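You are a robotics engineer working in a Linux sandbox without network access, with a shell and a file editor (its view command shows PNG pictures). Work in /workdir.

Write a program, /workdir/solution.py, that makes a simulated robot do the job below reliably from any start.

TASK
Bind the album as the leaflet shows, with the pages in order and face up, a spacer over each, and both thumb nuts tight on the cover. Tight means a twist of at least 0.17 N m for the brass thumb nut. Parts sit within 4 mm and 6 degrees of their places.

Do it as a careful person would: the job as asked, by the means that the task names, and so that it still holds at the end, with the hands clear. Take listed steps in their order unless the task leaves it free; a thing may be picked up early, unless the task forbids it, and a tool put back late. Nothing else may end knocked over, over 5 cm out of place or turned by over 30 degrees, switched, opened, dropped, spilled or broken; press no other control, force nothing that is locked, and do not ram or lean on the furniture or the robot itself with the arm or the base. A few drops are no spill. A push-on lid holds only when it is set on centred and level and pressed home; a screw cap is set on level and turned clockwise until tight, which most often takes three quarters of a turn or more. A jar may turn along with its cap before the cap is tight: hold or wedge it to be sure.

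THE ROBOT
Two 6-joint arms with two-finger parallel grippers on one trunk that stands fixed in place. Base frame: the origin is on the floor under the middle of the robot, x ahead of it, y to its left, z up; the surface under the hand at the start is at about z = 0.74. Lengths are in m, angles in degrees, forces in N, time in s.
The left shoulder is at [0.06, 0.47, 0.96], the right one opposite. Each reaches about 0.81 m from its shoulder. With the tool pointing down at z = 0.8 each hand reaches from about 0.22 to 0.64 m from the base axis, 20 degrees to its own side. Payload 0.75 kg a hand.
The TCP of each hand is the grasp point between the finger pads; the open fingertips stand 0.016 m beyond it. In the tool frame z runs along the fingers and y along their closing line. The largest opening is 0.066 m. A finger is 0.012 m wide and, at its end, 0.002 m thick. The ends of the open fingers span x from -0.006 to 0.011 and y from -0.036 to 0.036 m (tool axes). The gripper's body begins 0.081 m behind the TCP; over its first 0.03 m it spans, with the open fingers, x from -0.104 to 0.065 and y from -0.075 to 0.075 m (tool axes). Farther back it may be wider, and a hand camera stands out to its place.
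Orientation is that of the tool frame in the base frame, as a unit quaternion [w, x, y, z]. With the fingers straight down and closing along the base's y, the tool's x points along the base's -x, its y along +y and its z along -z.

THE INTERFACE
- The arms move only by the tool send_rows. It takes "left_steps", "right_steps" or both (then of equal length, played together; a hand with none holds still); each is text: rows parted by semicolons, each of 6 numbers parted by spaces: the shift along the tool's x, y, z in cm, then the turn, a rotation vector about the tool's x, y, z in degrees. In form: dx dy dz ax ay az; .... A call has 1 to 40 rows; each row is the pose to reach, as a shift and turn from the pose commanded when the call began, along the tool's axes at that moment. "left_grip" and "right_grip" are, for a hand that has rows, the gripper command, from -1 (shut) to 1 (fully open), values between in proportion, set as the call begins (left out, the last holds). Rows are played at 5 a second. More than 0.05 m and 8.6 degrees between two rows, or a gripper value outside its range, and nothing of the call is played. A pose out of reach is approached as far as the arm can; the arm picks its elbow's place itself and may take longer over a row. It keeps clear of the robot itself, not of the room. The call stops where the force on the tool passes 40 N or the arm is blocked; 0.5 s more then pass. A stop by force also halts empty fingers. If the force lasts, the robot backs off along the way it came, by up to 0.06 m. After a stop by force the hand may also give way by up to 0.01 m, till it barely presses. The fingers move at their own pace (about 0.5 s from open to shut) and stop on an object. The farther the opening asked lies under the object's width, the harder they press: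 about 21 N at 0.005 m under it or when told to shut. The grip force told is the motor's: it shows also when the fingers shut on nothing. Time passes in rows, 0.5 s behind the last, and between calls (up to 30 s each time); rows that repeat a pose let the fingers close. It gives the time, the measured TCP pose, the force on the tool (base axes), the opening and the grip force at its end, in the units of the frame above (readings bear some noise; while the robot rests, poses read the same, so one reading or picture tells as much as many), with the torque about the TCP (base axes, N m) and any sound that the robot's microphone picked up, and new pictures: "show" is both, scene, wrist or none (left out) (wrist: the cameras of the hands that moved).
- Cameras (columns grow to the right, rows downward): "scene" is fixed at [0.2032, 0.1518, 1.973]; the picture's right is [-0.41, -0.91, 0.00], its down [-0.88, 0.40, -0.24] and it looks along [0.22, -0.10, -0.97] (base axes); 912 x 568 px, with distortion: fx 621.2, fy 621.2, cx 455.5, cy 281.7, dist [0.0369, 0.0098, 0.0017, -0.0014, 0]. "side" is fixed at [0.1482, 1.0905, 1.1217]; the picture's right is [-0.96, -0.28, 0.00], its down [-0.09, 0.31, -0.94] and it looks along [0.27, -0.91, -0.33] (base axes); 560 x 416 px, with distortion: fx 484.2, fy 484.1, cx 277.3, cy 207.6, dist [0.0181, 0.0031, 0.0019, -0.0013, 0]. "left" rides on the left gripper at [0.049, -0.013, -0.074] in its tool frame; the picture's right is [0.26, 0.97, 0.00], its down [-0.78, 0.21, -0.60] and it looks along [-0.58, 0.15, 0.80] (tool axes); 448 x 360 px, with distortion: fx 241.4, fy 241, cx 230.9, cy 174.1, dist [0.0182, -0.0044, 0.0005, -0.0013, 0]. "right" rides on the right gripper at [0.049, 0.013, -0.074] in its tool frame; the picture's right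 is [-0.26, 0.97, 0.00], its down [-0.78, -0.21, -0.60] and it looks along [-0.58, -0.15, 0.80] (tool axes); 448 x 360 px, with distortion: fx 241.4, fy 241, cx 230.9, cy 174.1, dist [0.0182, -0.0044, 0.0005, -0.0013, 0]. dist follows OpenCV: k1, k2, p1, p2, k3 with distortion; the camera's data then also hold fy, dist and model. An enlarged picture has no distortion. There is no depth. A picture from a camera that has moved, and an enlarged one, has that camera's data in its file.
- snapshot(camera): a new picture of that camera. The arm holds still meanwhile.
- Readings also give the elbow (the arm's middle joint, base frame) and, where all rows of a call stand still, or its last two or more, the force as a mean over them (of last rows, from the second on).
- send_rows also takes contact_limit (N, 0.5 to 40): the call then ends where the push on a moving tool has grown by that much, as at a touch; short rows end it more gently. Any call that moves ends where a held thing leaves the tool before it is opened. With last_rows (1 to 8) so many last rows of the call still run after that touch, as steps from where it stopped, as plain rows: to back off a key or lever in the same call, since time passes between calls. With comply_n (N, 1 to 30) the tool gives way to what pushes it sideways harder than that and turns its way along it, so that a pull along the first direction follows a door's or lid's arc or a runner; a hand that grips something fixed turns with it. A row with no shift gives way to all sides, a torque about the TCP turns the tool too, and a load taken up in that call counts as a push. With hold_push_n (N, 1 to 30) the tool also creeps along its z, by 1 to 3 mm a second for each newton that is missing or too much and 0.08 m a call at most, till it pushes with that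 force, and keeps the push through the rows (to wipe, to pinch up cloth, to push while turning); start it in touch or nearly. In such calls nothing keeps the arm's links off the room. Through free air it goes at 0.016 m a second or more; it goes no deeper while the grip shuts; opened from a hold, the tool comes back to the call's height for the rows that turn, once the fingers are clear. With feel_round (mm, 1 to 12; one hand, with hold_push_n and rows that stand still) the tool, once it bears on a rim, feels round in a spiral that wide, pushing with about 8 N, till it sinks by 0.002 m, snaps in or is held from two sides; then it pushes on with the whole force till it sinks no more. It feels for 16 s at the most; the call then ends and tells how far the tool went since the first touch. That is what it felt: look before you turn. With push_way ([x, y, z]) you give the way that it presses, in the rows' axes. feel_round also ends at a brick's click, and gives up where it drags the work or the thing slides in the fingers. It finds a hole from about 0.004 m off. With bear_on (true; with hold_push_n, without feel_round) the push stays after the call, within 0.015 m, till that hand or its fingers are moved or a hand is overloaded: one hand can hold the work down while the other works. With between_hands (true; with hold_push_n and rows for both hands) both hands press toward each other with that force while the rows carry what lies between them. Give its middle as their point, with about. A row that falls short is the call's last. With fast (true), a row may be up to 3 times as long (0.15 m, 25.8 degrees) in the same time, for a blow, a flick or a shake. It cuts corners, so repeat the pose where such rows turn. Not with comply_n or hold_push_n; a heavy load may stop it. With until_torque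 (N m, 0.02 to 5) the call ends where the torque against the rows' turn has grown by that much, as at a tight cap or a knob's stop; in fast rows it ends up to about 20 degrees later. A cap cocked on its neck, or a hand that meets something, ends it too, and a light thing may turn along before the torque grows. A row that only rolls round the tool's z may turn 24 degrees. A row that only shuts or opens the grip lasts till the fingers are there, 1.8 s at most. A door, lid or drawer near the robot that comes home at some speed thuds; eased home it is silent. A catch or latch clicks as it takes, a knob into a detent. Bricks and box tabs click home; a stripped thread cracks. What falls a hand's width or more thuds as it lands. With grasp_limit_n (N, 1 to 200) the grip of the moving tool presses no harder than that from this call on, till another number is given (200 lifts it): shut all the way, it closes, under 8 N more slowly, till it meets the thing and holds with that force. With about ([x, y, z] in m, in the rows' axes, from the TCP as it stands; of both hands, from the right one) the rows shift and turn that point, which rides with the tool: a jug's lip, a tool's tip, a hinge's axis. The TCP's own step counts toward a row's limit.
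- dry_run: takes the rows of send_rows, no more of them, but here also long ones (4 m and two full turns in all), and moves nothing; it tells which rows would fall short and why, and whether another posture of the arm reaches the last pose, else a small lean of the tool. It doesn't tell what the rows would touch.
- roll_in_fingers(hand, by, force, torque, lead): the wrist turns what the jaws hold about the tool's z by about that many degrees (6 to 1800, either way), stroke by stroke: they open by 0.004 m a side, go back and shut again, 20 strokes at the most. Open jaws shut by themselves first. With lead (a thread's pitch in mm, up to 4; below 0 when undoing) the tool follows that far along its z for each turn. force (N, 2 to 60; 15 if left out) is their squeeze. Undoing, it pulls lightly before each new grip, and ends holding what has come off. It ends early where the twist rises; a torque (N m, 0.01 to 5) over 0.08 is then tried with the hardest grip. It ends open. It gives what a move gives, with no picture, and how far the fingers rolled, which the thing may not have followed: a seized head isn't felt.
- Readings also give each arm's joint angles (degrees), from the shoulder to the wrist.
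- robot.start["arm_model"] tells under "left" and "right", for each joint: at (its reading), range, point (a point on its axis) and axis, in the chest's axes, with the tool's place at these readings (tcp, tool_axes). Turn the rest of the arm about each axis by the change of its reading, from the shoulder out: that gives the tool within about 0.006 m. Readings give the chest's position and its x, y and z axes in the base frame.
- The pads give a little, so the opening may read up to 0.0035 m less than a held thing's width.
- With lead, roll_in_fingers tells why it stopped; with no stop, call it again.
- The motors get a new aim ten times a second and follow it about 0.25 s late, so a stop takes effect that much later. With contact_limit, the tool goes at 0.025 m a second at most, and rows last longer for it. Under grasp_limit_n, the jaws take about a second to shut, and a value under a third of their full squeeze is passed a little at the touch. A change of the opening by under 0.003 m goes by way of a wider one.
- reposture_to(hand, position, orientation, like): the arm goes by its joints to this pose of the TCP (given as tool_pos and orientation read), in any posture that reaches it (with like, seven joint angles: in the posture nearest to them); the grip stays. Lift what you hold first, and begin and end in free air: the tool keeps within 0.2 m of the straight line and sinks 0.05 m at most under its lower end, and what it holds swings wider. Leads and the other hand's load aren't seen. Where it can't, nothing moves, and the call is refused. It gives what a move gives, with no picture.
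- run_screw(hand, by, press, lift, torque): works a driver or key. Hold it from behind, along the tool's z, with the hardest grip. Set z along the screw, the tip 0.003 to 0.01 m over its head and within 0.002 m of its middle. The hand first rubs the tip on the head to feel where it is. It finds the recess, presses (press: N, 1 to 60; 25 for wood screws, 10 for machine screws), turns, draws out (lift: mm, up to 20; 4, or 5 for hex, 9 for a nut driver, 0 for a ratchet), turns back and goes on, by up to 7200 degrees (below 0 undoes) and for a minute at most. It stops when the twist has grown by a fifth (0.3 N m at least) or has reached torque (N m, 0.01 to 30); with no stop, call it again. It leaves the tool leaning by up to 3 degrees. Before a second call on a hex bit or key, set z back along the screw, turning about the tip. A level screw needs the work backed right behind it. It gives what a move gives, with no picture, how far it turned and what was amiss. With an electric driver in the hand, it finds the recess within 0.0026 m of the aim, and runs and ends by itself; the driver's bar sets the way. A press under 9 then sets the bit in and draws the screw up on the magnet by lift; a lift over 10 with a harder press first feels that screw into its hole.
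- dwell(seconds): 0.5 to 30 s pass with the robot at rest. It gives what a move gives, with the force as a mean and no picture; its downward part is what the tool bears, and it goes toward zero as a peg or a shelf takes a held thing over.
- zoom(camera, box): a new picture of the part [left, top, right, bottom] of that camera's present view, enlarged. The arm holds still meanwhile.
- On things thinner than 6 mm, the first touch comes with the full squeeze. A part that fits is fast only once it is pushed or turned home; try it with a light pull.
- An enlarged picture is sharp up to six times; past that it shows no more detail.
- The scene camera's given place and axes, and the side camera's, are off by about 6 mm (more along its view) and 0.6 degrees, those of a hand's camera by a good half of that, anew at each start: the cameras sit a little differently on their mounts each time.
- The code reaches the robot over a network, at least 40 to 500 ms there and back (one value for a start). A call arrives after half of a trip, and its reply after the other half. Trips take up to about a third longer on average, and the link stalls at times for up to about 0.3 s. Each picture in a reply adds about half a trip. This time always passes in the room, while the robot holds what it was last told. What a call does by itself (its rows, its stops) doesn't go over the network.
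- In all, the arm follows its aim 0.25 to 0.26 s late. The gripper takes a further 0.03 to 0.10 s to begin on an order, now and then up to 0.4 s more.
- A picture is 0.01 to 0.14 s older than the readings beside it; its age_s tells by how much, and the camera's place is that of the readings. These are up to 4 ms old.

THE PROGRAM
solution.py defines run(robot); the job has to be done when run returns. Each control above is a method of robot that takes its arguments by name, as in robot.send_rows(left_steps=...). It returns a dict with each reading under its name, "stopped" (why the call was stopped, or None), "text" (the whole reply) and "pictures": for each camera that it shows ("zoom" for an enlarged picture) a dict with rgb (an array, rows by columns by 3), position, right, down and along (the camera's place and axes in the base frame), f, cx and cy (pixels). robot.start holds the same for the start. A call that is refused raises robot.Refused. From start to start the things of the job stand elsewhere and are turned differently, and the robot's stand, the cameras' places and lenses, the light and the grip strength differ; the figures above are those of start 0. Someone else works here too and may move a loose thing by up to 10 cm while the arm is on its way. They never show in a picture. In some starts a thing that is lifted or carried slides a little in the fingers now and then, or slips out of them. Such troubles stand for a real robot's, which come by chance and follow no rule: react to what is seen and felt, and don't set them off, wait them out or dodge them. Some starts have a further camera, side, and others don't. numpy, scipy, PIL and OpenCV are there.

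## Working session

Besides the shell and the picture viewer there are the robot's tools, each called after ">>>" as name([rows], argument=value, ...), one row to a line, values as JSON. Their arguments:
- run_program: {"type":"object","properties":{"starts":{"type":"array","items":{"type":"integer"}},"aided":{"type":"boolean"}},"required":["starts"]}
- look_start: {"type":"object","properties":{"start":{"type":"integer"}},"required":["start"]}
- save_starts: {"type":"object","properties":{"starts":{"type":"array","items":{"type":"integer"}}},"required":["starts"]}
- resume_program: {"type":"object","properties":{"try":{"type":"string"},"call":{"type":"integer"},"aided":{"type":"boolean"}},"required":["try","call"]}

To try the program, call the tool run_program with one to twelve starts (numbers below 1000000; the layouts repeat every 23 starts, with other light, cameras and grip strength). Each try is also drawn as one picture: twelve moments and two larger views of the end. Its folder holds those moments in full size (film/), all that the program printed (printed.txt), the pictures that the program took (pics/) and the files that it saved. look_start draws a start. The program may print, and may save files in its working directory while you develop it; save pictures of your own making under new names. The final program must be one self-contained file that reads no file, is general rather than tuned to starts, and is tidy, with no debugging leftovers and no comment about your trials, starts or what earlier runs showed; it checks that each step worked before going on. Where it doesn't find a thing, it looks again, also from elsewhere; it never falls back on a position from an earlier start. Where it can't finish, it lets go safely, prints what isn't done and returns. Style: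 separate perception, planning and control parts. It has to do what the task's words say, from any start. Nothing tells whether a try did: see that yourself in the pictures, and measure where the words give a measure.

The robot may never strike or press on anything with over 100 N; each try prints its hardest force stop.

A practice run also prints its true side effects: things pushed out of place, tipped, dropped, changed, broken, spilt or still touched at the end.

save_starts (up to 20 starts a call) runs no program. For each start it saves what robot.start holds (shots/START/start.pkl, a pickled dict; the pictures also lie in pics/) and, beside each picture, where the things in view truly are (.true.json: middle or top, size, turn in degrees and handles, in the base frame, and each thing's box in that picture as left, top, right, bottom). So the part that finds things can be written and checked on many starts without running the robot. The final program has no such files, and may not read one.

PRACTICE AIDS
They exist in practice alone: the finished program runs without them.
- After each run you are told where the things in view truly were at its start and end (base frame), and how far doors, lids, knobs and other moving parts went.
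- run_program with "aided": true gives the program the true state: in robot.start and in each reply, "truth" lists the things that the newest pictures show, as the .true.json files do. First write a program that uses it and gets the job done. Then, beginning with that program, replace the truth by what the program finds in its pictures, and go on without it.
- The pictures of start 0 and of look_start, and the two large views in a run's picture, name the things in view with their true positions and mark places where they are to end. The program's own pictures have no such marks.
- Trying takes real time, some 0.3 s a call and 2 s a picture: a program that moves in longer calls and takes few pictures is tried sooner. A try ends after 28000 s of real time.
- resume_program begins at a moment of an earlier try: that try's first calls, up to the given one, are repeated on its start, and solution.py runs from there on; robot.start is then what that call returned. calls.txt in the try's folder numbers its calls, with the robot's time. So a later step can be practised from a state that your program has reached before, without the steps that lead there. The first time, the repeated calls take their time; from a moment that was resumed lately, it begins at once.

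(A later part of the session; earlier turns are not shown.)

```bash
cd /workdir; cat dev/src/s0_base.py dev/src/s1_parts.py
```

```text
"""Binds a post album with two arms.

The right arm threads every part on the posts while the left arm's camera
watches from the side. Both arms carry parts to where the right arm can work.
Poses are 4x4 matrices. A hand's pose is that of the point between its
fingertips, with the tool's axes. Lengths are in m, angles in degrees.
"""
import itertools

import cv2
import numpy as np
from scipy.fft import irfft2, rfft2
from scipy.ndimage import map_coordinates
from scipy.spatial.transform import Rotation

MM = 0.001
TABLE = 0.74
UP = np.array([0.0, 0.0, 1.0])


class Trouble(Exception):
    """A step did not work."""


# =============================================================================
# Geometry
# =============================================================================

def shift(x=0.0, y=0.0, z=0.0):
    pose = np.eye(4)
    pose[:3, 3] = x, y, z
    return pose


def turn(x=0.0, y=0.0, z=0.0):
    """The pose of a rotation vector."""
    pose = np.eye(4)
    pose[:3, :3] = cv2.Rodrigues(np.radians([x, y, z]))[0]
    return pose


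def flat(x, y, yaw, z=TABLE):
    return shift(x, y, z) @ turn(z=yaw)


def inverse(pose):
    return np.linalg.inv(pose)


def place_of(pose):
    return pose[:3, 3].copy()


def yaw_of(pose):
    return np.degrees(np.arctan2(pose[1, 0] - pose[0, 1], pose[0, 0] + pose[1, 1]))


def lean_of(pose):
    return np.degrees(np.arccos(min(1.0, abs(pose[2, 2]))))


def turn_of(pose):
    return Rotation.from_matrix(pose[:3, :3]).as_rotvec(degrees=True)


def carry(pose, points):
    return np.asarray(points, float) @ pose[:3, :3].T + pose[:3, 3]


def offset(start, end):
    """Shift and rotation vector, in outer axes, that take one pose to another."""
    return np.r_[place_of(end) - place_of(start), turn_of(end @ inverse(start))]


def displaced(pose, by):
    """The pose after an offset."""
    result = turn(*by[3:]) @ pose
    result[:3, 3] = pose[:3, 3] + by[:3]
    return result


def raised(pose, height):
    return shift(z=height) @ pose


def wrapped(angle, period=360.0):
    return (angle + period / 2) % period - period / 2


def length(vectors):
    return np.linalg.norm(vectors, axis=-1)


def unit(vectors):
    return vectors / np.maximum(length(vectors), 1e-12)[..., None]


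DOWN = turn(y=180)


# =============================================================================
# The arms' build
# =============================================================================

TIP = shift(0.0026, 0.0, 0.016)


class Linkage:
    """Kinematics, sag and friction of one arm."""

    UPPER, CRANK, FORE, HAND = 0.3, 0.06, 0.3, 0.2
    LOWEST = np.array([-110.0, -60.0, 26.0, -75.0, 12.0, -173.0])
    HIGHEST = np.array([110.0, 68.0, 150.0, 75.0, 123.0, 173.0])

    def __init__(self, side):
        self.mirror = -1 if side == "left" else 1
        self.shoulder = np.array([0.06, -0.47 * self.mirror, 0.96])

    def frames(self, q):
        """The frame at each joint, and the hand's."""
        m = self.mirror
        links = (shift(*self.shoulder) @ turn(z=m * q[0]), turn(y=q[1]),
                 shift(self.CRANK, 0, self.UPPER) @ turn(y=q[2]),
                 shift(z=self.FORE) @ turn(z=m * q[3]), turn(y=q[4]), turn(z=m * q[5]),
                 shift(z=self.HAND) @ TIP)
        return list(itertools.accumulate(links, np.matmul))

    def hand(self, q):
        return self.frames(q)[-1]

    def joints(self, hand):
        """Joint angles for one hand pose or many; too far, the elbow comes out straight."""
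        wrist = hand[..., :3, :] @ np.r_[-place_of(TIP) - self.HAND * UP, 1] - self.shoulder
        x, y, z = np.moveaxis(wrist, -1, 0)
        upper, crank = np.hypot(self.CRANK, self.UPPER), np.arctan2(self.CRANK, self.UPPER)
        bend = np.arccos(np.clip((length(wrist) ** 2 - upper ** 2 - self.FORE ** 2) / (2 * upper * self.FORE), -1, 1))
        slope = np.arctan2(np.hypot(x, y), z) + np.arctan2(upper * np.sin(bend), self.FORE + upper * np.cos(bend))
        swing = np.arctan2(y, x)
        across = np.stack([-np.sin(swing), np.cos(swing), 0 * x], -1)
        along = np.stack([np.cos(swing) * np.sin(slope), np.sin(swing) * np.sin(slope), np.cos(slope)], -1)
        rest = np.stack([np.cross(across, along), across, along], -2) @ hand[..., :3, :3]
        m = self.mirror
        return np.degrees(np.stack([m * swing, slope - bend - crank, bend + crank,
                                    m * np.arctan2(rest[..., 1, 2], rest[..., 0, 2]),
                                    np.arccos(np.clip(rest[..., 2, 2], -1, 1)),
                                    m * np.arctan2(rest[..., 2, 1], -rest[..., 2, 0])], -1))

    def slack(self, hand):
        """Degrees to the nearest limit of a joint; below 0 the pose is out of reach."""
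        q = self.joints(hand)
        return np.minimum(q - self.LOWEST, self.HIGHEST - q).min(-1)

    def axes(self, frames):
        m = self.mirror
        return np.array([m * frames[0][:3, 2], frames[1][:3, 1], frames[2][:3, 1],
                         m * frames[3][:3, 2], frames[4][:3, 1], m * frames[5][:3, 2]])

    def levers(self, q, point):
        """How far a point of the hand moves for a degree of each joint."""
        frames = self.frames(q)
        origins = np.array([place_of(frame) for frame in frames[:6]])
        return np.radians(np.cross(self.axes(frames), point - origins))

    def play(self, q):
        """Least and most that each joint comes to rest beyond its aim."""
        frames = self.frames(q)
        shoulder, _, elbow, wrist, _, _, hand = (place_of(frame) for frame in frames)
        fore = (wrist - elbow) + 0.5 * (hand - wrist)
        weights = [0 * UP, elbow - shoulder + 0.6 * fore, fore] + 2 * [hand - wrist] + [0 * UP]
        load = (self.axes(frames) * np.cross(weights, -UP)).sum(1)
        sag = load * [0, 3.3, 1.6, 3.3, 3.0, 0]
        friction = [0.27, 0.2, 0.3, 0.15, 0.12, 0.29] + abs(load) * [0, 1.45, 0.6, 0.5, 0.5, 0]
        return sag - friction, sag + friction


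# =============================================================================
# The parts
# =============================================================================

def box(x0, x1, y0, y1):
    return np.array([[x0, y0], [x1, y0], [x1, y1], [x0, y1]], float)


def ring(x, y, radii, corners=20, phase=0.0):
    """A polygon round a point; several radii take turns."""
    angles = np.radians(phase) + np.arange(corners) * 2 * np.pi / corners
    return [x, y] + np.resize(radii, corners)[:, None] * np.c_[np.cos(angles), np.sin(angles)]


class Outline:
    """Points along a part's edges. Corners are given in mm."""

    def __init__(self):
        self.rows = np.zeros((0, 9))
        self.rods = []

    def edge(self, start, end, spacing, side=(0, 0, 0)):
        """A straight edge; with a side, it shows only from that side."""
        start, end = np.array(start, float), np.array(end, float)
        count = max(1, int(length(end - start) / spacing))
        points = start + np.outer((np.arange(count) + 0.5) / count, end - start)
        rest = np.tile(np.r_[unit(end - start), side], (count, 1))
        self.rows = np.r_[self.rows, np.c_[points * MM, rest]]
        return self

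    def loop(self, corners, z, spacing=2.5, foot=False):
        """A level polygon; the edges of a foot show only from outside."""
        for a, b in zip(corners, np.roll(corners, -1, 0)):
            self.edge([*a, z], [*b, z], spacing, [b[1] - a[1], a[0] - b[0], 0] if foot else [0, 0, 0])
        return self

    def rod(self, x, y, radius, heights):
        """An upright cylinder, whose flanks depend on the point of view."""
        self.rods.append((np.array([[x, y, z] for z in heights]) * MM, radius * MM))
        return self

    def seen_from(self, eye):
        points, tangents, sides = np.split(self.rows, 3, axis=1)
        facing = ((eye - points) * sides).sum(1) >= 0
        for axis, radius in self.rods:
            flank = radius * unit(np.cross(eye - axis[0], UP))
            points = np.r_[points, axis + flank, axis - flank]
            tangents = np.r_[tangents, np.tile(UP, (2 * len(axis), 1))]
            facing = np.r_[facing, np.ones(2 * len(axis), bool)]
        return points, tangents, facing


class Kind:
    """What one kind of part looks like and where it is gripped.

    A part's frame lies on its underside, midway between its holes, with x
    away from the spine. Lengths are given in mm and kept in m.
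    """

    def __init__(self, name, body, thickness, height, paint, grips, period=360):
        self.name, self.period, self.paint = name, period, paint
        self.body = body * MM
        self.thickness, self.height = thickness * MM, height * MM
        self.grips = [(np.array(point) * MM, way, width * MM) for point, way, width in grips]
        self.middle = np.r_[(self.body.min(0) + self.body.max(0)) / 2, 0.0]
        self.radius = length(self.body - self.middle[:2]).max()
        self.outline = Outline().loop(body, thickness)
        if thickness > 3:
            self.outline.loop(body, 0, 4, foot=True)

    def with_holes(self):
        for y in POSTS:
            self.outline.loop(ring(0, y, 3.1, 12), self.thickness / MM)
        return self


POSTS = (-32, 32)
POST_TOP = 73 * MM
MAT, WOOD, BLUE, DARK = (66, 65, 63), (212, 178, 125), (55, 73, 103), (25, 22, 20)


def page(name, colour, photo, tab, ornament, ways):
    body = np.r_[box(-14, 138, -54, 54)[:2], box(138, 151, tab - 9, tab + 9), box(-14, 138, -54, 54)[2:]]
    paint = [(body, colour), (box(12.5, 62.5, -33, 41), (235, 232, 225)), (box(14.5, 60.5, -31, 4), photo[0]),
             (box(14.5, 60.5, 4, 39), photo[1]), (ornament, WOOD)]
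    grips = [((86 + out * np.cos(np.radians(way)), out * np.sin(np.radians(way)), 2), way, width)
             for way, width, out in ways]
    kind = Kind(name + " page", body, 2, 11, paint, grips).with_holes()
    kind.outline.loop(ornament, 11)
    return kind


HOUSE = np.array([[71, -15], [101, -15], [101, 5], [86, 18], [71, 5]], float)
PAGES = [
    page("orange", (238, 142, 58), ((70, 50, 80), (170, 100, 85)), -41, ring(86, 0, 16, 32),
         [(way, 32, 0) for way in range(0, 180, 20)]),
    page("green", (90, 160, 86), ((85, 115, 65), (185, 195, 210)), -20, HOUSE, [(0, 30, 0), (90, 33, 1.5)]),
    page("purple", (150, 92, 178), ((45, 40, 42), (55, 45, 48)), 0, ring(86, 0, (19, 11.5), 10, 90),
         [(way, 33, 2.5) for way in range(18, 360, 72)]),
    page("yellow", (240, 218, 75), ((130, 180, 170), (140, 180, 220)), 20, ring(86, 0, 18, 6),
         [(way, 31, 0) for way in (30, 90, 150)]),
    page("pink", (238, 155, 172), ((90, 125, 65), (180, 190, 205)), 41, ring(86, 0, (18, 16, 13, 16), 24),
         [(way, 31, 0) for way in (30, 90, 150)]),
]

BOARD, PLAQUE, LINING = box(-16, 140, -56, 56), box(44, 106, -17, 17), box(15, 135, -50, 50)
STRIPS = box(23, 134, 32, 44.5), box(23, 134, -44.5, -32)
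COVER = Kind("cover", BOARD, 4, 14, [(BOARD, BLUE), (PLAQUE, WOOD)] + [(s, (230, 140, 165)) for s in STRIPS],
             [((66, 0, 4), 90, 34)]).with_holes()
COVER.outline.loop(PLAQUE, 14).loop(STRIPS[0], 4).loop(STRIPS[1], 4)

BACK = Kind("back", BOARD, 4, 73, [(BOARD, BLUE), (LINING, (228, 215, 180))],
            [((0, y, 22), way, 5) for y in POSTS for way in range(-60, 61, 20)])
BACK.outline.loop(LINING, 4)
for post in POSTS:
    BACK.outline.rod(0, post, 2.5, range(8, 64, 4))

BAR = box(-11, 11, -54, 54)
SPACER = Kind("spacer", BAR, 9, 9, [(BAR, (175, 140, 98))] + [(ring(0, y, 3.1), DARK) for y in POSTS],
              [((0, 0, 0), 0, 22), ((0, 0, 0), 20, 27), ((0, 0, 0), -20, 27), ((0, 0, 0), 40, 37),
               ((0, 0, 0), -40, 37)], period=180).with_holes()

DISC = ring(0, 0, 12, 32)
NUT = Kind("nut", DISC, 12, 12, [(DISC, (135, 102, 42)), (ring(0, 0, 2.5), DARK)],
           [((0, 0, 0), way, 24) for way in range(0, 180, 15)], period=0)
NUT.outline.loop(ring(0, 0, 2.5, 10), 12)

STACK = [kind for sheet in PAGES for kind in (sheet, SPACER)] + [COVER]
KIT = [BACK] + STACK + [NUT, NUT]


def finger_outline(opening):
    """The edges of both fingers that stand out in the hand's own camera."""
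    outline = Outline()
    for side in (1, -1):
        tip = np.array([0.0, side * opening / 2 / MM, 0.0])
        inner, outer = np.array([-0.349, 0.095 * side, -1]), np.array([0.202, 0.431 * side, -1])
        heel, toe = tip + [-4.85, 0, 0], tip + [4.95, 1.93 * side, 0]
        outline.edge(tip + [-3, 0, 0], tip + [3, 0, 0], 0.6)
        outline.edge(heel + 2 * inner, heel + 20 * inner, 1.0).edge(toe + 2 * outer, toe + 14 * outer, 0.8)
    return outline


def finger_corners(opening, side):
    """Corners round one finger, in the hand's frame."""
    corners = np.array([[6, -1, 1], [-6, -1, 1], [6, 3, 1], [-6, 3, 1], [12, 9, -16], [-19, 2, -38],
                        [12, 45, -30], [0, 60, -45], [-25, 50, -60], [-29, 4, -62]])
    return (corners * MM + [0, opening / 2, 0]) * [1, side, 1]
```

```bash
cd /workdir; cat dev/src/s2_vision.py dev/src/s3_find.py
```

```text
# =============================================================================
# Perception: cameras and the mat's grid
# =============================================================================

GRID = 0.0254


class View:
    """One picture, with its lens and the camera's pose."""

    def __init__(self, picture, pose=None):
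        self.rgb = picture["rgb"].astype(np.float32)
        self.focal = np.array([picture["f"], picture.get("fy", picture["f"])])
        self.centre = np.array([picture["cx"], picture["cy"]])
        self.dist = np.array(picture.get("dist", np.zeros(5)), float)
        self.size = np.array(self.rgb.shape[1::-1])
        self.pose = pose
        if pose is None:
            left, _, right = np.linalg.svd(np.c_[picture["right"], picture["down"], picture["along"]])
            self.pose = shift(*picture["position"])
            self.pose[:3, :3] = left @ right
        self.hidden = np.zeros(self.rgb.shape[:2], np.uint8)

    @property
    def eye(self):
        return place_of(self.pose)

    def project(self, points):
        local = (np.asarray(points) - self.eye) @ self.pose[:3, :3]
        x, y = (np.clip(local[..., i] / np.maximum(local[..., 2], 1e-3), -2, 2) for i in (0, 1))
        k1, k2, p1, p2, _ = self.dist
        r2 = x * x + y * y
        scale = 1 + k1 * r2 + k2 * r2 * r2
        return self.centre + self.focal * np.stack([x * scale + 2 * p1 * x * y + p2 * (r2 + 2 * x * x),
                                                    y * scale + 2 * p2 * x * y + p1 * (r2 + 2 * y * y)], -1)

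    def rays(self, pixels):
        """Lines of sight in the camera's own axes."""
        normal = ((np.asarray(pixels, float) - self.centre) / self.focal).reshape(-1, 1, 2)
        straight = cv2.undistortPoints(normal, np.eye(3), self.dist).reshape(-1, 2)
        return np.c_[straight, np.ones(len(straight))]

    def sees(self, pixels, margin=2):
        inside = ((pixels >= margin) & (pixels <= self.size - 1 - margin)).all(-1)
        at = np.clip(np.round(pixels), 0, self.size - 1).astype(int)
        return inside & (self.hidden[at[..., 1], at[..., 0]] == 0)

    def hide(self, points):
        """Marks the outline of some points as blocked from view."""
        cv2.fillConvexPoly(self.hidden, cv2.convexHull(self.project(points).astype(np.int32)), 1)

    def from_above(self, centre, half, pitch, z):
        """A level plane seen from above (columns along x), and what of it is in sight."""
        xs, ys = (np.arange(-n, n + 1) * pitch for n in np.ceil(np.asarray(half) / pitch))
        x, y = np.meshgrid(centre[0] + xs, centre[1] + ys)
        pixels = self.project(np.stack([x, y, np.full_like(x, z)], -1)).astype(np.float32)
        blur = max(0.3, 0.4 * pitch * self.focal[0] / length(self.eye - [*centre[:2], z]))
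        image = cv2.remap(cv2.GaussianBlur(self.rgb, (0, 0), blur), pixels, None, cv2.INTER_LINEAR)
        return image, self.sees(pixels), np.array([x[0, 0], y[0, 0]])


def sample(image, pixels):
    return map_coordinates(image, [pixels[..., 1], pixels[..., 0]], order=1, mode="nearest")


def peak_offset(before, at, after):
    return np.clip(0.5 * (before - after) / np.minimum(before - 2 * at + after, -1e-9), -1, 1)


def thin_lines(view):
    """Pixels, normals and strengths of faint bright lines on a plain grey ground."""
    grey = view.rgb.mean(2)
    level = np.log(grey + 8)
    y, x = np.mgrid[-10:11, -10:11]
    angles = np.arange(16) * np.pi / 16
    responses = []
    for angle in angles:
        across = (x * np.cos(angle) + y * np.sin(angle)) / 1.1
        bell = np.exp(-across ** 2 / 2 - (y * np.cos(angle) - x * np.sin(angle)) ** 2 / 32)
        kernel = (1 - across ** 2) * bell
        kernel -= bell * kernel.sum() / bell.sum()
        responses.append(cv2.filter2D(level, -1, (2 * kernel / abs(kernel).sum()).astype(np.float32)))
    responses = np.array(responses)
    best = responses.max(0)
    smooth = cv2.GaussianBlur(level, (0, 0), 1.0)
    colour = cv2.GaussianBlur(view.rgb, (0, 0), 1.5)
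    window = np.ones((9, 9))
    plain = ((np.ptp(colour, axis=2) < 0.3 * (colour.max(2) + 8)) & (grey < 170) & (view.hidden == 0)
             & (cv2.dilate(smooth, window) - cv2.erode(smooth, window) < 0.42))
    plain[:5] = plain[-5:] = plain[:, :5] = plain[:, -5:] = False
    noise = 1.48 * np.median(abs(responses[::4][:, plain])) if plain.any() else 1.0
    rows, columns = np.nonzero(plain & (best > max(3.2 * noise, 0.012)))
    index, strength = responses[:, rows, columns].argmax(0), best[rows, columns]
    angle = (index + peak_offset(responses[index - 1, rows, columns], strength,
                                 responses[(index + 1) % 16, rows, columns])) * np.pi / 16
    pixels, normals = np.c_[columns, rows], np.c_[np.cos(angle), np.sin(angle)]
    before, after = sample(best, pixels - normals), sample(best, pixels + normals)
    step = abs(sample(smooth, pixels - 3 * normals) - sample(smooth, pixels + 3 * normals))
    keep = (strength > before) & (strength > after) & (step < 1.2 * strength)
    pixels = pixels + normals * peak_offset(before, strength, after)[:, None]
    return pixels[keep], normals[keep], np.minimum(strength[keep], 0.08)


def pose_from_grid(view):
    """The camera's true turn and height from the mat's grid, or None if too little shows."""
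    pixels, normals, weight = thin_lines(view)
    if len(pixels) < 200:
        return None
    rays = view.rays(pixels)
    axes = view.pose[:3, :3]
    steep = unit(rays) @ axes[2] < -0.3
    rays, normals, weight = rays[steep], normals[steep], weight[steep]
    planes = unit(np.cross(rays, np.c_[-normals[:, 1], normals[:, 0], 0 * weight]))
    for spread in np.repeat([0.15, 0.1, 0.06, 0.04, 0.04], 3):
        turned = planes @ axes.T
        across = (abs(turned[:, 0]) <= abs(turned[:, 1])).astype(int)
        along = np.eye(3)[1 - across]
        miss = (turned * along).sum(1)
        step = solve(np.cross(turned, along), -miss, weight / (1 + (miss / spread) ** 2) ** 2, 1e-3)
        axes = turn(*np.degrees(step))[:3, :3] @ axes
    good = abs(miss) < 0.12
    rays, across, weight = rays[good], across[good], weight[good]
    sight, normal = rays @ axes.T, np.eye(3)[across]
    slope = -(sight * normal).sum(1) / sight[:, 2]
    spots = sight[:, :2] / sight[:, 2:] * (view.eye[2] - TABLE)
    away = length(spots - np.median(spots[sight[:, 2] <= np.median(sight[:, 2])], axis=0))
    near = weight / (1 + (away / 0.15) ** 4)
    heights = view.eye[2] - TABLE + np.arange(-0.02, 0.02, 0.0005)
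    comb = (near * np.exp(2j * np.pi * np.outer(heights, slope) / GRID)) @ normal[:, :2]
    best = abs(comb).sum(1).argmax()
    eye = np.r_[-np.angle(comb[best]) / (2 * np.pi) * GRID, heights[best]]
    for spread, extent in np.repeat([(3, 0.15), (2, 0.2), (1.5, 0.3), (1, 0.5), (0.6, 1), (0.5, 1)], 2, axis=0):
        sight = rays @ axes.T
        ahead = (sight * normal).sum(1)
        line = np.round((eye[across] - ahead * eye[2] / sight[:, 2]) / GRID) * GRID
        plane = normal * eye[2] + np.outer(line - eye[across], UP)
        scale = view.focal[0] / length((plane @ axes)[:, :2])
        miss = (plane * sight).sum(1) * scale
        slopes = np.c_[np.cross(sight, plane), -sight[:, 2:] * normal[:, :2], ahead] * scale[:, None]
        step = solve(slopes, -miss, weight / (1 + (away / extent) ** 4) / (1 + (miss / spread) ** 2) ** 2, 1.0)
        axes, eye = turn(*np.degrees(step[:3]))[:3, :3] @ axes, eye + step[3:]
    close = abs(miss) < 0.6
    view.grid_info = (int(close.sum()), round(close.mean(), 2), np.bincount(across[close], minlength=2))  # DEV
    if close.mean() < 0.5 or np.bincount(across[close], minlength=2).min() < 60:
        return None
    pose = shift(*view.eye[:2], TABLE + eye[2])
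    pose[:3, :3] = axes
    return pose


def solve(slopes, values, weights, damping):
    """Weighted least squares."""
    normal = slopes.T @ (slopes * weights[:, None]) + damping * np.eye(slopes.shape[1])
    return np.linalg.solve(normal, slopes.T @ (weights * values))


# =============================================================================
# Perception: fitting outlines to edges
# =============================================================================

def trace(view, outline, pose):
    """The outline's points in sight: places, pixels and normals in the picture."""
    points, tangents, facing = outline.seen_from(carry(inverse(pose), view.eye))
    points, tangents = carry(pose, points), tangents @ pose[:3, :3].T
    pixels = view.project(points)
    along = unit(view.project(points + 0.1 * MM * tangents) - pixels)
    keep = facing & view.sees(pixels)
    return points[keep], pixels[keep], np.c_[along[:, 1], -along[:, 0]][keep]


def edge_profiles(image, pixels, normals, steps):
    """How sharply the colour changes along each normal, from 0 to 1."""
    tangents = np.c_[-normals[:, 1], normals[:, 0]]
    reach = np.r_[steps[0] - (steps[1] - steps[0]), steps, steps[-1] + (steps[1] - steps[0])]
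    lines = pixels[:, None] + normals[:, None] * reach[:, None]
    colour = sum(cv2.remap(image, (lines + side * tangents[:, None]).astype(np.float32), None,
                           cv2.INTER_CUBIC, borderMode=cv2.BORDER_REPLICATE) for side in (-1.5, 0, 1.5)) / 3
    change = length(colour[:, 2:] - colour[:, :-2]) / (2 * (steps[1] - steps[0]))
    return change / (change + 0.04 * (colour[:, 1:-1].mean(2) + 40))


def fit_outline(view, outline, pose, doubt, reaches=(6, 4, 2.5, 1.5, 1.5)):
    """Lays an outline on the picture's edges.

    doubt is how far the pose given may be off (three shifts, three turns).
    Gives the pose and the share of the outline that lies on an edge.
    """
    image = cv2.GaussianBlur(view.rgb, (0, 0), 0.8)
    start, doubt, share = pose, np.asarray(doubt, float), 0.0
    for reach in reaches:
        points, pixels, normals = trace(view, outline, pose)
        if len(points) < 12:
            return start, 0.0
        steps = np.arange(-2 * reach, 2 * reach + 0.1, 0.5)
        sharp = edge_profiles(image, pixels, normals, steps)
        peaks = np.zeros_like(sharp)
        peaks[:, 1:-1] = sharp[:, 1:-1] * (sharp[:, 1:-1] >= np.maximum(sharp[:, :-2], sharp[:, 2:]))
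        at = np.clip((peaks ** 2 * np.exp(-(steps / reach) ** 2 / 2)).argmax(1), 1, len(steps) - 2)
        each = np.arange(len(at))
        found = steps[at] + 0.5 * peak_offset(sharp[each, at - 1], sharp[each, at], sharp[each, at + 1])
        strength = peaks[each, at]
        local = carry(inverse(pose), points)
        slopes = np.stack([((view.project(carry(displaced(pose, 1e-3 * change), local)) - pixels)
                            * normals).sum(1) * 1e3 for change in np.diag(doubt)], 1)
        rows, pull = np.r_[slopes, np.eye(6)], offset(pose, start) / doubt
        miss = found
        for spread in (2 * reach, reach, reach / 2, reach / 3):
            weight = 2 * strength ** 2 / (1 + (miss / spread) ** 2) ** 2
            step = solve(rows, np.r_[found, pull], np.r_[weight, np.ones(6)], 0.0)
            miss = found - slopes @ step
        pose = displaced(pose, step * doubt)
        share = np.mean((abs(miss) < 1.0) & (strength > 0.3))
    return pose, share


# =============================================================================
# Perception: finding parts
# =============================================================================

class Thing:
    """A part and where it lies."""

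    def __init__(self, kind, pose, score=1.0):
        self.kind, self.pose, self.score = kind, pose, score

    @property
    def middle(self):
        return carry(self.pose, self.kind.middle)

    @property
    def footprint(self):
        return carry(self.pose, np.c_[self.kind.body, 0 * self.kind.body[:, 0]])[:, :2]


def features(rgb):
    """Brightness and two colour differences, on a log scale."""
    r, g, b = np.moveaxis(np.log(np.asarray(rgb, np.float32) + 20), -1, 0)
    return np.stack([(r + g + b) / 3, 1.6 * (r - g), 1.1 * (b - g)])


def template(kind, yaw, pitch):
    """A part from above with a rim of mat, and the mask of both."""
    half = int((kind.radius + 8 * MM) / pitch) + 1
    fine = 3
    size = (2 * half + 1) * fine
    image, mask = np.full((size, size, 3), MAT, np.uint8), np.zeros((size, size), np.uint8)
    axes = turn(z=yaw)[:2, :2]

    def corners(polygon):
        return [np.round(((polygon - kind.middle[:2]) @ axes.T / pitch * fine + size // 2) * 8).astype(np.int32)]

    for polygon, colour in kind.paint:
        cv2.fillPoly(image, corners(polygon * MM), colour, cv2.LINE_AA, 3)
    cv2.fillPoly(mask, corners(kind.body), 255, shift=3)
    cv2.polylines(mask, corners(kind.body), True, 255, int(14 * MM / pitch * fine), shift=3)
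    image, mask = (cv2.resize(a, None, fx=1 / fine, fy=1 / fine, interpolation=cv2.INTER_AREA) for a in (image, mask))
    return features(cv2.GaussianBlur(image, (0, 0), 0.5)), mask.astype(np.float32) / 255


def search(view, kind, centre, half, yaws=None, count=1, z=TABLE):
    """The best matches of a kind whose middle lies in a box round a centre, best first."""
    pitch = min(4 * MM, kind.radius / 8, np.ptp(kind.body, axis=0).min() / 8)
    if yaws is None:
        yaws = np.arange(0, max(kind.period, 1), 7.5)
    border = int((kind.radius + 8 * MM) / pitch) + 1
    image, seen, corner = view.from_above(centre, np.asarray(half) + border * pitch, pitch, z + kind.thickness)
    shape = [cv2.getOptimalDFTSize(n) for n in seen.shape]
    rows, columns = (n - 2 * border for n in seen.shape)
    picture = features(image)
    picture = (picture - features(MAT)[:, None, None]) * seen
    spectra = rfft2(np.r_[picture, [(picture ** 2).sum(0), seen]].astype(np.float32), shape)
    best, best_yaw = np.full((rows, columns), -1.0), np.zeros((rows, columns))
    for yaw in yaws:
        model, mask = template(kind, yaw, pitch)
        model = model - features(MAT)[:, None, None]
        own = rfft2(np.r_[model * mask, [(model ** 2).sum(0) * mask, mask]], shape).conj()
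        sums = irfft2(np.r_[spectra * own[4], own[:4] * spectra[4], [(spectra[:3] * own[:3]).sum(0)]],
                      shape)[:, :rows, :columns]
        area = np.maximum(sums[4], 1.0)
        spread = np.maximum(sums[3] - (sums[:3] ** 2).sum(0) / area, 0) + 0.01 * area
        own_spread = np.maximum(sums[8] - (sums[5:8] ** 2).sum(0) / area, 0) + 0.01 * area
        match = (sums[9] - (sums[:3] * sums[5:8]).sum(0) / area) / np.sqrt(spread * own_spread)
        match -= 0.12 * length(np.moveaxis(sums[:3] - sums[5:8], 0, -1) * [0.5, 1, 1]) / area
        match *= np.minimum(1, area / mask.sum() / 0.6)
        best_yaw[match > best] = yaw
        best = np.maximum(best, match)
    found = []
    for _ in range(count):
        row, column = np.unravel_index(best.argmax(), best.shape)
        middle = corner + pitch * (np.array([column, row]) + border)
        found.append(Thing(kind, flat(*middle, best_yaw[row, column], z) @ shift(*-kind.middle), best[row, column]))
        body = (found[-1].footprint - corner) / pitch - border
        cv2.fillPoly(best, [np.round(body).astype(np.int32)], -1.0)
    return found


def overlap(first, second):
    """The share of the smaller of two footprints that the other covers."""
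    hulls = [cv2.convexHull(thing.footprint.astype(np.float32) / MM) for thing in (first, second)]
    return cv2.intersectConvexConvex(*hulls)[0] / min(map(cv2.contourArea, hulls))


class Table:
    """The mat's extent and the leaflet's stand, from a picture of the whole table."""

    PITCH = 4 * MM

    def __init__(self, view):
        image, seen, self.corner = view.from_above((0.55, 0.0), (0.45, 0.85), self.PITCH, TABLE)
        look = features(image)
        xs, ys = (self.corner[i] + self.PITCH * np.arange(seen.shape[1 - i]) for i in (0, 1))
        inner = np.outer(abs(ys) < 0.5, abs(xs - 0.52) < 0.18) & seen
        dim = inner & (look[0] < np.percentile(look[0][inner], 60))
        look -= np.median(look[:, dim], axis=1)[:, None, None]
        mat = (look[0] < 0.6) & (np.hypot(look[1], look[2]) < 0.22)
        along_x = mat[abs(ys) < 0.5].mean(0)
        along_y = mat[:, (xs > 0.35) & (xs < 0.8)].mean(1)
        self.near = xs[(along_x < 0.1) & (xs < 0.45)].max(initial=0.2)
        self.right = ys[(along_y < 0.1) & (ys < -0.4)].max(initial=-0.7)
        self.left = ys[(along_y < 0.1) & (ys > 0.4)].min(initial=0.7)
        on_mat = np.outer((ys > self.right + 0.02) & (ys < self.left - 0.02), xs > self.near + 0.25)
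        bright = cv2.morphologyEx((on_mat & seen & (look[0] > 0.5)).astype(np.uint8), cv2.MORPH_OPEN, np.ones((3, 3)))
        blob = max(cv2.findContours(bright, cv2.RETR_EXTERNAL, cv2.CHAIN_APPROX_SIMPLE)[0], key=cv2.contourArea)
        self.leaflet = cv2.convexHull(blob)[:, 0] * self.PITCH + self.corner

    def holds(self, points, margin=0.0):
        x, y = points[..., 0], points[..., 1]
        return (x > self.near + margin) & (y > self.right + margin) & (y < self.left - margin)


def distance_to(polygon, points):
    """About how far points lie outside a convex polygon; below 0 inside."""
    hull = cv2.convexHull(polygon.astype(np.float32))[:, 0].astype(float)
    sides = unit(np.roll(hull, -1, 0) - hull)
    normals = np.c_[sides[:, 1], -sides[:, 0]]
    return (points[..., :2] @ normals.T - (hull * normals).sum(1)).max(-1)


def survey(view, table, wanted, known=()):
    """Looks for parts all over the table, except where known things lie."""
    centre = (table.near + 0.27, (table.left + table.right) / 2)
    half = (0.29, (table.left - table.right) / 2 + 0.02)
    candidates = [thing for kind in dict.fromkeys(wanted)
                  for thing in search(view, kind, centre, half, count=KIT.count(kind) * 3 + 1)]
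    wanted, found = list(wanted), []
    for thing in sorted(candidates, key=lambda thing: -thing.score - 2 * thing.kind.radius):
        if (thing.kind in wanted and thing.score > 0.5 and distance_to(table.leaflet, thing.middle) > 0
                and table.holds(thing.middle, -0.02)
                and all(overlap(thing, other) < 0.5 for other in found + list(known))):
            thing.pose = fit_outline(view, thing.kind.outline, thing.pose, LYING, (2, 1.5, 1))[0]
            wanted.remove(thing.kind)
            found.append(thing)
    return found


LYING = (4 * MM, 4 * MM, 0.3 * MM, 0.2, 0.2, 4.0)
UNSURE = (4 * MM, 4 * MM, 3 * MM, 2.0, 2.0, 4.0)


def camera_mount(view, opening):
    """Where a hand's camera truly sits, from a view, in the hand's frame, of its fingers."""
    outline = finger_outline(opening)
    _, pixels, normals = trace(view, outline, np.eye(4))
    dark = cv2.GaussianBlur(np.minimum(view.rgb.max(2), 110), (0, 0), 2)
    points = outline.rows[:, :3]
    steps = np.arange(-12, 12.1, 0.75) * MM
    shifts = np.array(list(itertools.product(steps, steps, steps[::4])))
    pixels = view.project(points + shifts[:, None])
    contrast = abs(sample(dark, pixels + 3 * normals) - sample(dark, pixels - 3 * normals)).sum(1)
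    fingers, share = fit_outline(view, outline, shift(*shifts[contrast.argmax()]), [3 * MM] * 3 + [0.15] * 3)
    return inverse(fingers) @ view.pose, share
```

```bash
cd /workdir; cat dev/src/s4_plan.py dev/src/s5_arm.py
```

```text
# =============================================================================
# Planning
# =============================================================================

WORKER, WATCHER = "right", "left"
LINKAGES = {side: Linkage(side) for side in (WORKER, WATCHER)}
WIDEST = 66 * MM
CARRY = 0.10


class Grasp:
    """A way to hold a part: the hand's pose in the part's frame."""

    def __init__(self, kind, grip, flip, tilt):
        point, way, self.width = grip
        self.tilt = tilt
        self.askew = kind is SPACER and way != 0
        self.opening = min(WIDEST, self.width + (30 if kind is BACK else 18) * MM)
        lift = (0.7 + 5 * abs(np.sin(np.radians(tilt)))) * MM
        self.hold = shift(*(point + lift * UP)) @ turn(z=way - 90 + flip) @ turn(y=tilt) @ DOWN
        self.cost = (tilt / 20) ** 2 + abs(tilt) / 20 + abs(np.sin(np.radians(way))) * (12 if self.askew else 0.5)


def grasps_of(kind, steepest=40):
    return [Grasp(kind, grip, flip, tilt) for grip in kind.grips for flip in (0, 180)
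            for tilt in (0, -10, 10, -18, 18, -26, 26, -33, -40) if abs(tilt) <= steepest]


def strain(side, hands):
    """How awkward it is to work at hand poses; infinite where they are out of reach."""
    linkage = LINKAGES[side]
    slack = np.minimum(linkage.slack(hands), linkage.slack(raised(hands, CARRY)) + 4) - 8
    q = linkage.joints(hands)
    cost = 2 / (1 + np.maximum(slack, 0) / 4) + abs(q[..., 5]) / 200 + abs(q[..., 3]) / 60
    return np.where(slack > 0, cost, np.inf)


def points_on(thing):
    """Points on the top of a thing, and along the posts of the back."""
    kind = thing.kind
    rim = Outline().loop(kind.body / MM, kind.thickness / MM, 6).rows[:, :3]
    top = kind.outline.rows[kind.outline.rows[:, 2] > kind.thickness + MM, :3]
    posts = [[0, y * MM, z] for y in POSTS for z in np.arange(-0.03, POST_TOP + 0.005, 0.008) if kind is BACK]
    return carry(thing.pose, np.r_[rim, top, np.reshape(posts, (-1, 3))])


def touches(hand, opening, points, margin):
    """Whether the gripper comes near any of some points."""
    x, y, z = carry(inverse(hand), points).T
    depth = -z
    fingers = ((depth > -MM) & (depth < 0.1) & (abs(y) < opening / 2 + 3 * MM + np.minimum(0.6 * depth, 0.028) + margin)
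               & (x > -6 * MM - 0.37 * np.minimum(depth, 0.062) - margin)
               & (x < 6 * MM + 0.22 * np.minimum(depth, 0.05) + margin))
    body = (depth > 0.088 - margin) & (x > -0.107 - margin) & (x < 0.065 + margin) & (abs(y) < 0.075 + margin)
    return (fingers | body).any()


class Planner:
    """Chooses grasps and free spots among the things on the table."""

    def __init__(self, table, things):
        self.table, self.things = table, things

    def clear_for(self, hand, grasp, thing, ignore=()):
        """Whether the gripper has room at a pose, with the thing lying in it."""
        points = [points_on(other) for other in self.things if other is not thing and other not in ignore]
        if thing.kind is BACK:
            other_post = [[0, -grasp.hold[1, 3], z] for z in np.arange(0.02, POST_TOP + 0.005, 0.008)]
            points.append(carry(hand @ inverse(grasp.hold), other_post))
        corners = carry(hand, [[x, y, z] for x in (-0.107, 0.065) for y in (-0.075, 0.075) for z in (-0.097, -0.14)]
                        + [[0, y, 0] for y in (-0.04, 0.04)])
        corners[:, 0] -= 0.45 * (corners[:, 2] - TABLE)
        return (distance_to(self.table.leaflet, corners).min() > 8 * MM
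                and not touches(hand, grasp.opening, np.concatenate(points + [np.zeros((0, 3))]), 5 * MM))

    def ways_to_pick(self, side, thing, steepest=40):
        """The grasps with which an arm can take a thing, with their costs, best first."""
        grasps = grasps_of(thing.kind, steepest)
        costs = strain(side, thing.pose @ np.array([grasp.hold for grasp in grasps]))
        ways = [(cost + grasp.cost, grasp) for cost, grasp in zip(costs, grasps)
                if cost < np.inf and self.clear_for(thing.pose @ grasp.hold, grasp, thing)]
        return sorted(ways, key=lambda way: way[0])

    def spots(self, kind):
        """Poses all over the near half of the table."""
        xs = self.table.near + np.arange(0.02, 0.42, 0.015)
        ys = np.arange(self.table.right + 0.03, self.table.left - 0.03, 0.02)
        turns = np.array([turn(z=yaw) @ shift(*-kind.middle) for yaw in range(0, 360, 30 if kind is NUT else 15)])
        return (np.array([shift(x, y, TABLE) for x in xs for y in ys])[:, None] @ turns).reshape(-1, 4, 4)

    @staticmethod
    def gaps(kind, poses, polygon):
        """How far a part at each pose stays from a convex polygon."""
        body = cv2.convexHull(cv2.boxPoints(cv2.minAreaRect(kind.body.astype(np.float32))))[:, 0]
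        ours = np.c_[body, np.zeros(4), np.ones(4)] @ poses.transpose(0, 2, 1)
        theirs = (np.c_[polygon, 0 * polygon[:, 0] + TABLE] - poses[:, None, :3, 3]) @ poses[:, :3, :3]

        def beyond(convex, points):
            hull = cv2.convexHull(convex.astype(np.float32))[:, 0].astype(float)
            sides = unit(np.roll(hull, -1, 0) - hull)
            normals = np.c_[sides[:, 1], -sides[:, 0]]
            return ((points[..., :2] @ normals.T).min(1) - (hull * normals).sum(1)).max(1)

        return np.maximum(beyond(polygon, ours), beyond(body, theirs))

    def free_spots(self, thing, poses, reserved):
        """Of some poses, those on the table and off reserved ground, and what lies at each."""
        kind = thing.kind
        corners = np.c_[kind.body, 0 * kind.body[:, 0], 1 + 0 * kind.body[:, 0]] @ poses.transpose(0, 2, 1)
        poses = poses[self.table.holds(corners, 0.012 if kind.radius < 0.06 else 0.0).all(1)]
        room = (30 if kind is NUT else 20) * MM
        for polygon in [self.table.leaflet] + [other.footprint for other in reserved]:
            poses = poses[self.gaps(kind, poses, polygon) > room + 15 * MM]
        others = [other for other in self.things if other is not thing and other not in reserved]
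        gaps = np.array([self.gaps(kind, poses, other.footprint) for other in others]).reshape(len(others), len(poses))
        return poses, others, gaps.T - room

    def hop(self, thing, worth, reserved=(), poses=None, may_clear=True):
        """The best single pick and place: (side, grasp, pose, things to clear away first).

        worth gives the cost of leaving the thing at each of some poses.
        """
        poses, others, gaps = self.free_spots(thing, self.spots(thing.kind) if poses is None else poses, reserved)
        blocked = gaps < 0
        cost = (np.where(blocked, 8.0 if may_clear else np.inf, 0).sum(1)
                + 0.5 * np.exp(-np.maximum(gaps, 0) / 0.01).sum(1))
        poses, blocked, cost = (values[cost < 30] for values in (poses, blocked, cost))
        cost = cost + worth(poses) + 0.5 * length(poses[:, :2, 3] - thing.pose[:2, 3])
        best = np.argsort(cost)[:3000]
        poses, blocked, cost = (values[best[cost[best] < np.inf]] for values in (poses, blocked, cost))
        ways = [(side, grasp, pick) for side in LINKAGES for pick, grasp in self.ways_to_pick(side, thing)[:30]]
        totals = np.array([pick + cost + strain(side, poses @ grasp.hold) for side, grasp, pick in ways])
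        for rank in np.argsort(totals, axis=None)[:200]:
            way, spot = np.unravel_index(rank, totals.shape)
            side, grasp, _ = ways[way]
            in_the_way = [other for other, hit in zip(others, blocked[spot]) if hit]
            if totals[way, spot] < np.inf and self.clear_for(poses[spot] @ grasp.hold, grasp, thing, in_the_way):
                return side, grasp, poses[spot], in_the_way
        return None

    def sites(self):
        """Poses of the back at which one arm can bind while the other watches, and their costs."""
        poses = np.array([flat(self.table.near + x, y, yaw) for x in np.arange(0.07, 0.24, 0.01)
                          for y in np.arange(-0.25, -0.139, 0.01) for yaw in (-90, -80, -70, -60)])
        reach = length(poses[:, :2, 3] - LINKAGES[WORKER].shoulder[:2])
        cost = ((reach - 0.45) / 0.04) ** 2 + [watch_pose(pose)[1] for pose in poses]
        return poses[cost < 6], cost[cost < 6]


def watch_pose(album):
    """Where the watching hand holds its camera to see the posts from the spine's side, and the cost."""
    sight = shift(0, 0, POST_TOP - 0.012)
    camera = turn(y=90 + 35) @ shift(z=-0.28) @ turn(y=17) @ turn(z=14.85) @ shift(-0.0464, 0.013, 0.0896)
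    offsets = np.array([0, -10, 10, -20, 20])
    hands = np.array([album @ sight @ turn(z=angle) @ camera for angle in offsets])
    slack = LINKAGES[WATCHER].slack(hands) - 8
    cost = np.where(slack > 0, 2 / (1 + np.maximum(slack, 0) / 4), np.inf) + (offsets / 20) ** 2
    return hands[cost.argmin()], cost.min()


def threading_grasps(kind, album):
    """The grasps with which the worker can put a part on the posts, and their costs."""
    grasps = [grasp for grasp in grasps_of(kind, 0 if kind is NUT else 10) if not grasp.askew]
    costs = strain(WORKER, raised(album, 0.01) @ np.array([grasp.hold for grasp in grasps]))
    return [(cost + 2 * grasp.cost, grasp) for cost, grasp in zip(costs, grasps) if cost < np.inf]


def pick_cost(grasps, poses):
    """The least cost at which the worker takes a part from each pose with one of some grasps."""
    return np.min([cost + strain(WORKER, poses @ grasp.hold) for cost, grasp in grasps], axis=0)


# =============================================================================
# Control: one arm
# =============================================================================

class Arm:
    """Moves one hand to true poses, against sag, friction and reading errors."""

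    def __init__(self, robot, side):
        self.robot, self.side = robot, side
        self.linkage = Linkage(side)
        self.reply = robot.start
        self.command = self.reading
        self.play = self.linkage.play(self.q)
        self.error = np.zeros(6)
        self.errors = []
        self.mount = (shift(*-place_of(TIP)) @ shift(0.049, 0.013 * self.linkage.mirror, -0.0736)
                      @ turn(z=90 + 14.85 * self.linkage.mirror) @ turn(x=-36.65))

    def read(self, name):
        return self.reply[f"{self.side}_{name}"]

    @property
    def reading(self):
        w, x, y, z = self.read("orientation")
        pose = shift(*self.read("tool_pos"))
        pose[:3, :3] = Rotation.from_quat([x, y, z, w]).as_matrix()
        return pose @ TIP

    @property
    def q(self):
        return self.linkage.joints(self.reading)

    @property
    def pose(self):
        """Where the hand truly is, as far as known."""
        return displaced(self.reading, self.error)

    def correct(self, pose):
        """Takes a pose that a camera measured as the truth."""
        self.error = offset(self.reading, pose)
        self.errors.append((self.q, self.error))

    def expect_error(self, pose):
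        """The reading error to expect at a pose, from the nearest postures seen."""
        if not self.errors:
            return np.zeros(6)
        postures, errors = map(np.array, zip(*self.errors))
        distance = length((postures - self.linkage.joints(pose)) * [1, 1, 1, 1, 1, 0.15])
        weight = np.linspace(1, 2, len(errors)) / (distance + 3) ** 4
        return weight @ errors / (weight.sum() + 1 / 60 ** 4)

    def send(self, commands, grip=None, **options):
        """Plays a list of commanded poses and gives the reply."""
        if "show" in options:
            commands = commands + commands[-1:]
        if grip is not None:
            options[f"{self.side}_grip"] = float(np.clip(grip / 0.033 - 1, -1, 1))
        for first in range(0, len(commands), 40):
            batch = commands[first:first + 40]
            steps = [TIP @ inverse(self.command) @ pose @ inverse(TIP) for pose in batch]
            rows = [np.r_[100 * place_of(step), turn_of(step)] for step in steps]
            text = "; ".join(" ".join(f"{value:.4f}" for value in row) for row in rows)
            self.reply = self.robot.send_rows(**{f"{self.side}_steps": text}, **options)
            self.command = batch[-1]
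            if self.reply["stopped"]:
                say("stopped", self.side, self.reply["text"])  # DEV
                least, most = self.linkage.play(self.q)
                self.command = self.linkage.hand(self.q - (least + most) / 2)
                raise Trouble(f"the {self.side} arm was stopped: {self.reply['stopped']}")
        return self.reply

    def aim_for(self, pose, start):
        """The command that brings the joints from start to rest at a true pose."""
        q = self.linkage.joints(displaced(pose, -self.error))
        least, most = self.linkage.play(q)
        way = np.clip((q - start) / 0.25, -1, 1)
        return self.linkage.hand(q - (least + most) / 2 + way * (most - least) / 2)

    def line(self, start, end, step=0.03):
        change = offset(start, end)
        rows = int(max(length(change[:3]) / step, length(change[3:]) / 8)) + 1
        return [displaced(start, change * (row + 1) / rows) for row in range(rows)]

    def arc(self, start, end, step=0.03):
        """Rows that swing about the shoulder and keep the wrist within its range."""
        centre = self.linkage.shoulder * [1, 1, 0]
        ends = []
        for pose in (start, end):
            x, y, z = place_of(pose) - centre
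            ends.append(np.r_[self.linkage.joints(pose), np.hypot(x, y), np.arctan2(y, x), z])
        rows = int(length(place_of(end) - place_of(start)) / step) + 1
        while True:
            poses = [start]
            for between in np.linspace(*ends, rows + 1)[1:-1]:
                pose = self.linkage.hand(between[:6])
                radius, bearing, z = between[6:]
                pose[:3, 3] = centre + [radius * np.cos(bearing), radius * np.sin(bearing), z]
                poses.append(pose)
            poses.append(end)
            changes = np.array([offset(a, b) for a, b in zip(poses, poses[1:])])
            excess = max(length(changes[:, :3]).max() / (1.2 * step), length(changes[:, 3:]).max() / 8)
            if excess <= 1:
                return poses[1:]
            rows = int(rows * excess) + 1

    def move(self, *poses, step=0.03, **options):
        """Goes through true poses, all near the present posture, on straight lines."""
        commands, q = [self.command], self.q
        for pose in poses:
            commands += self.line(commands[-1], self.aim_for(pose, q), step)
            q = self.linkage.joints(displaced(pose, -self.error))
        self.play = self.linkage.play(q)
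        return self.send(commands[1:], **options)

    def travel(self, *poses, **options):
        """Goes through true poses that may lie far apart."""
        commands, q = [self.command], self.q
        for pose in poses:
            self.error = self.expect_error(pose)
            commands += self.arc(commands[-1], self.aim_for(pose, q))
            q = self.linkage.joints(displaced(pose, -self.error))
        self.play = self.linkage.play(q)
        return self.send(commands[1:], **options)

    def nudge(self, by, point=None, step=0.01, **options):
        """Shifts a point of the hand finely, leaving the commanded orientation alone."""
        q, aim = self.q, self.linkage.joints(self.command)
        levers = self.linkage.levers(q, place_of(self.reading) if point is None else point)
        least, most = np.minimum(self.play[0], q - aim), np.maximum(self.play[1], q - aim)
        push = np.array(by, float)
        for _ in range(40):
            new_aim = self.linkage.joints(shift(*push) @ self.command)
            moved = np.clip(q, new_aim + least, new_aim + most) - q
            miss = by - moved @ levers
            if length(miss) < 0.03 * MM:
                break
            push += 0.8 * miss
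        self.send(self.line(self.command, shift(*push) @ self.command, step), **options)
        moved, rest = self.q - q, self.q - self.linkage.joints(self.command)
        driven = (abs(moved) > 0.1) & (moved * (new_aim - aim) > 0)
        self.play = (np.where(driven & (moved > 0), rest, least), np.where(driven & (moved < 0), rest, most))
        return self.reply

    def reposture(self, pose):
        """Goes to a pose by the joints; this also tells the commanded pose anew."""
        tool = pose @ inverse(TIP)
        x, y, z, w = Rotation.from_matrix(tool[:3, :3]).as_quat()
        self.reply = self.robot.reposture_to(hand=self.side, position=place_of(tool).tolist(),
                                             orientation=[float(v) for v in (w, x, y, z)])
        self.command = pose
        self.error = self.expect_error(pose)

    def set_grip(self, opening, rows=3, **options):
        return self.send([self.command] * rows, grip=opening, **options)

    def view(self, picture=None):
        """The hand camera's view, with the fingers masked."""
        view = View(picture or self.reply["pictures"][self.side], self.pose @ self.mount)
        for side in (1, -1):
            view.hide(carry(self.pose, finger_corners(self.read("opening"), side)))
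        return view

    def take_bearings(self):
        """Corrects the hand's pose by the mat's grid in the newest picture; gives the view."""
        view = self.view()
        camera = pose_from_grid(view)
        if camera is not None:
            hand = camera @ inverse(self.mount)
            hand[:2, 3] = self.reading[:2, 3]
            self.correct(hand)
            view.pose = self.pose @ self.mount
        view.gridded = camera is not None
        return view
```

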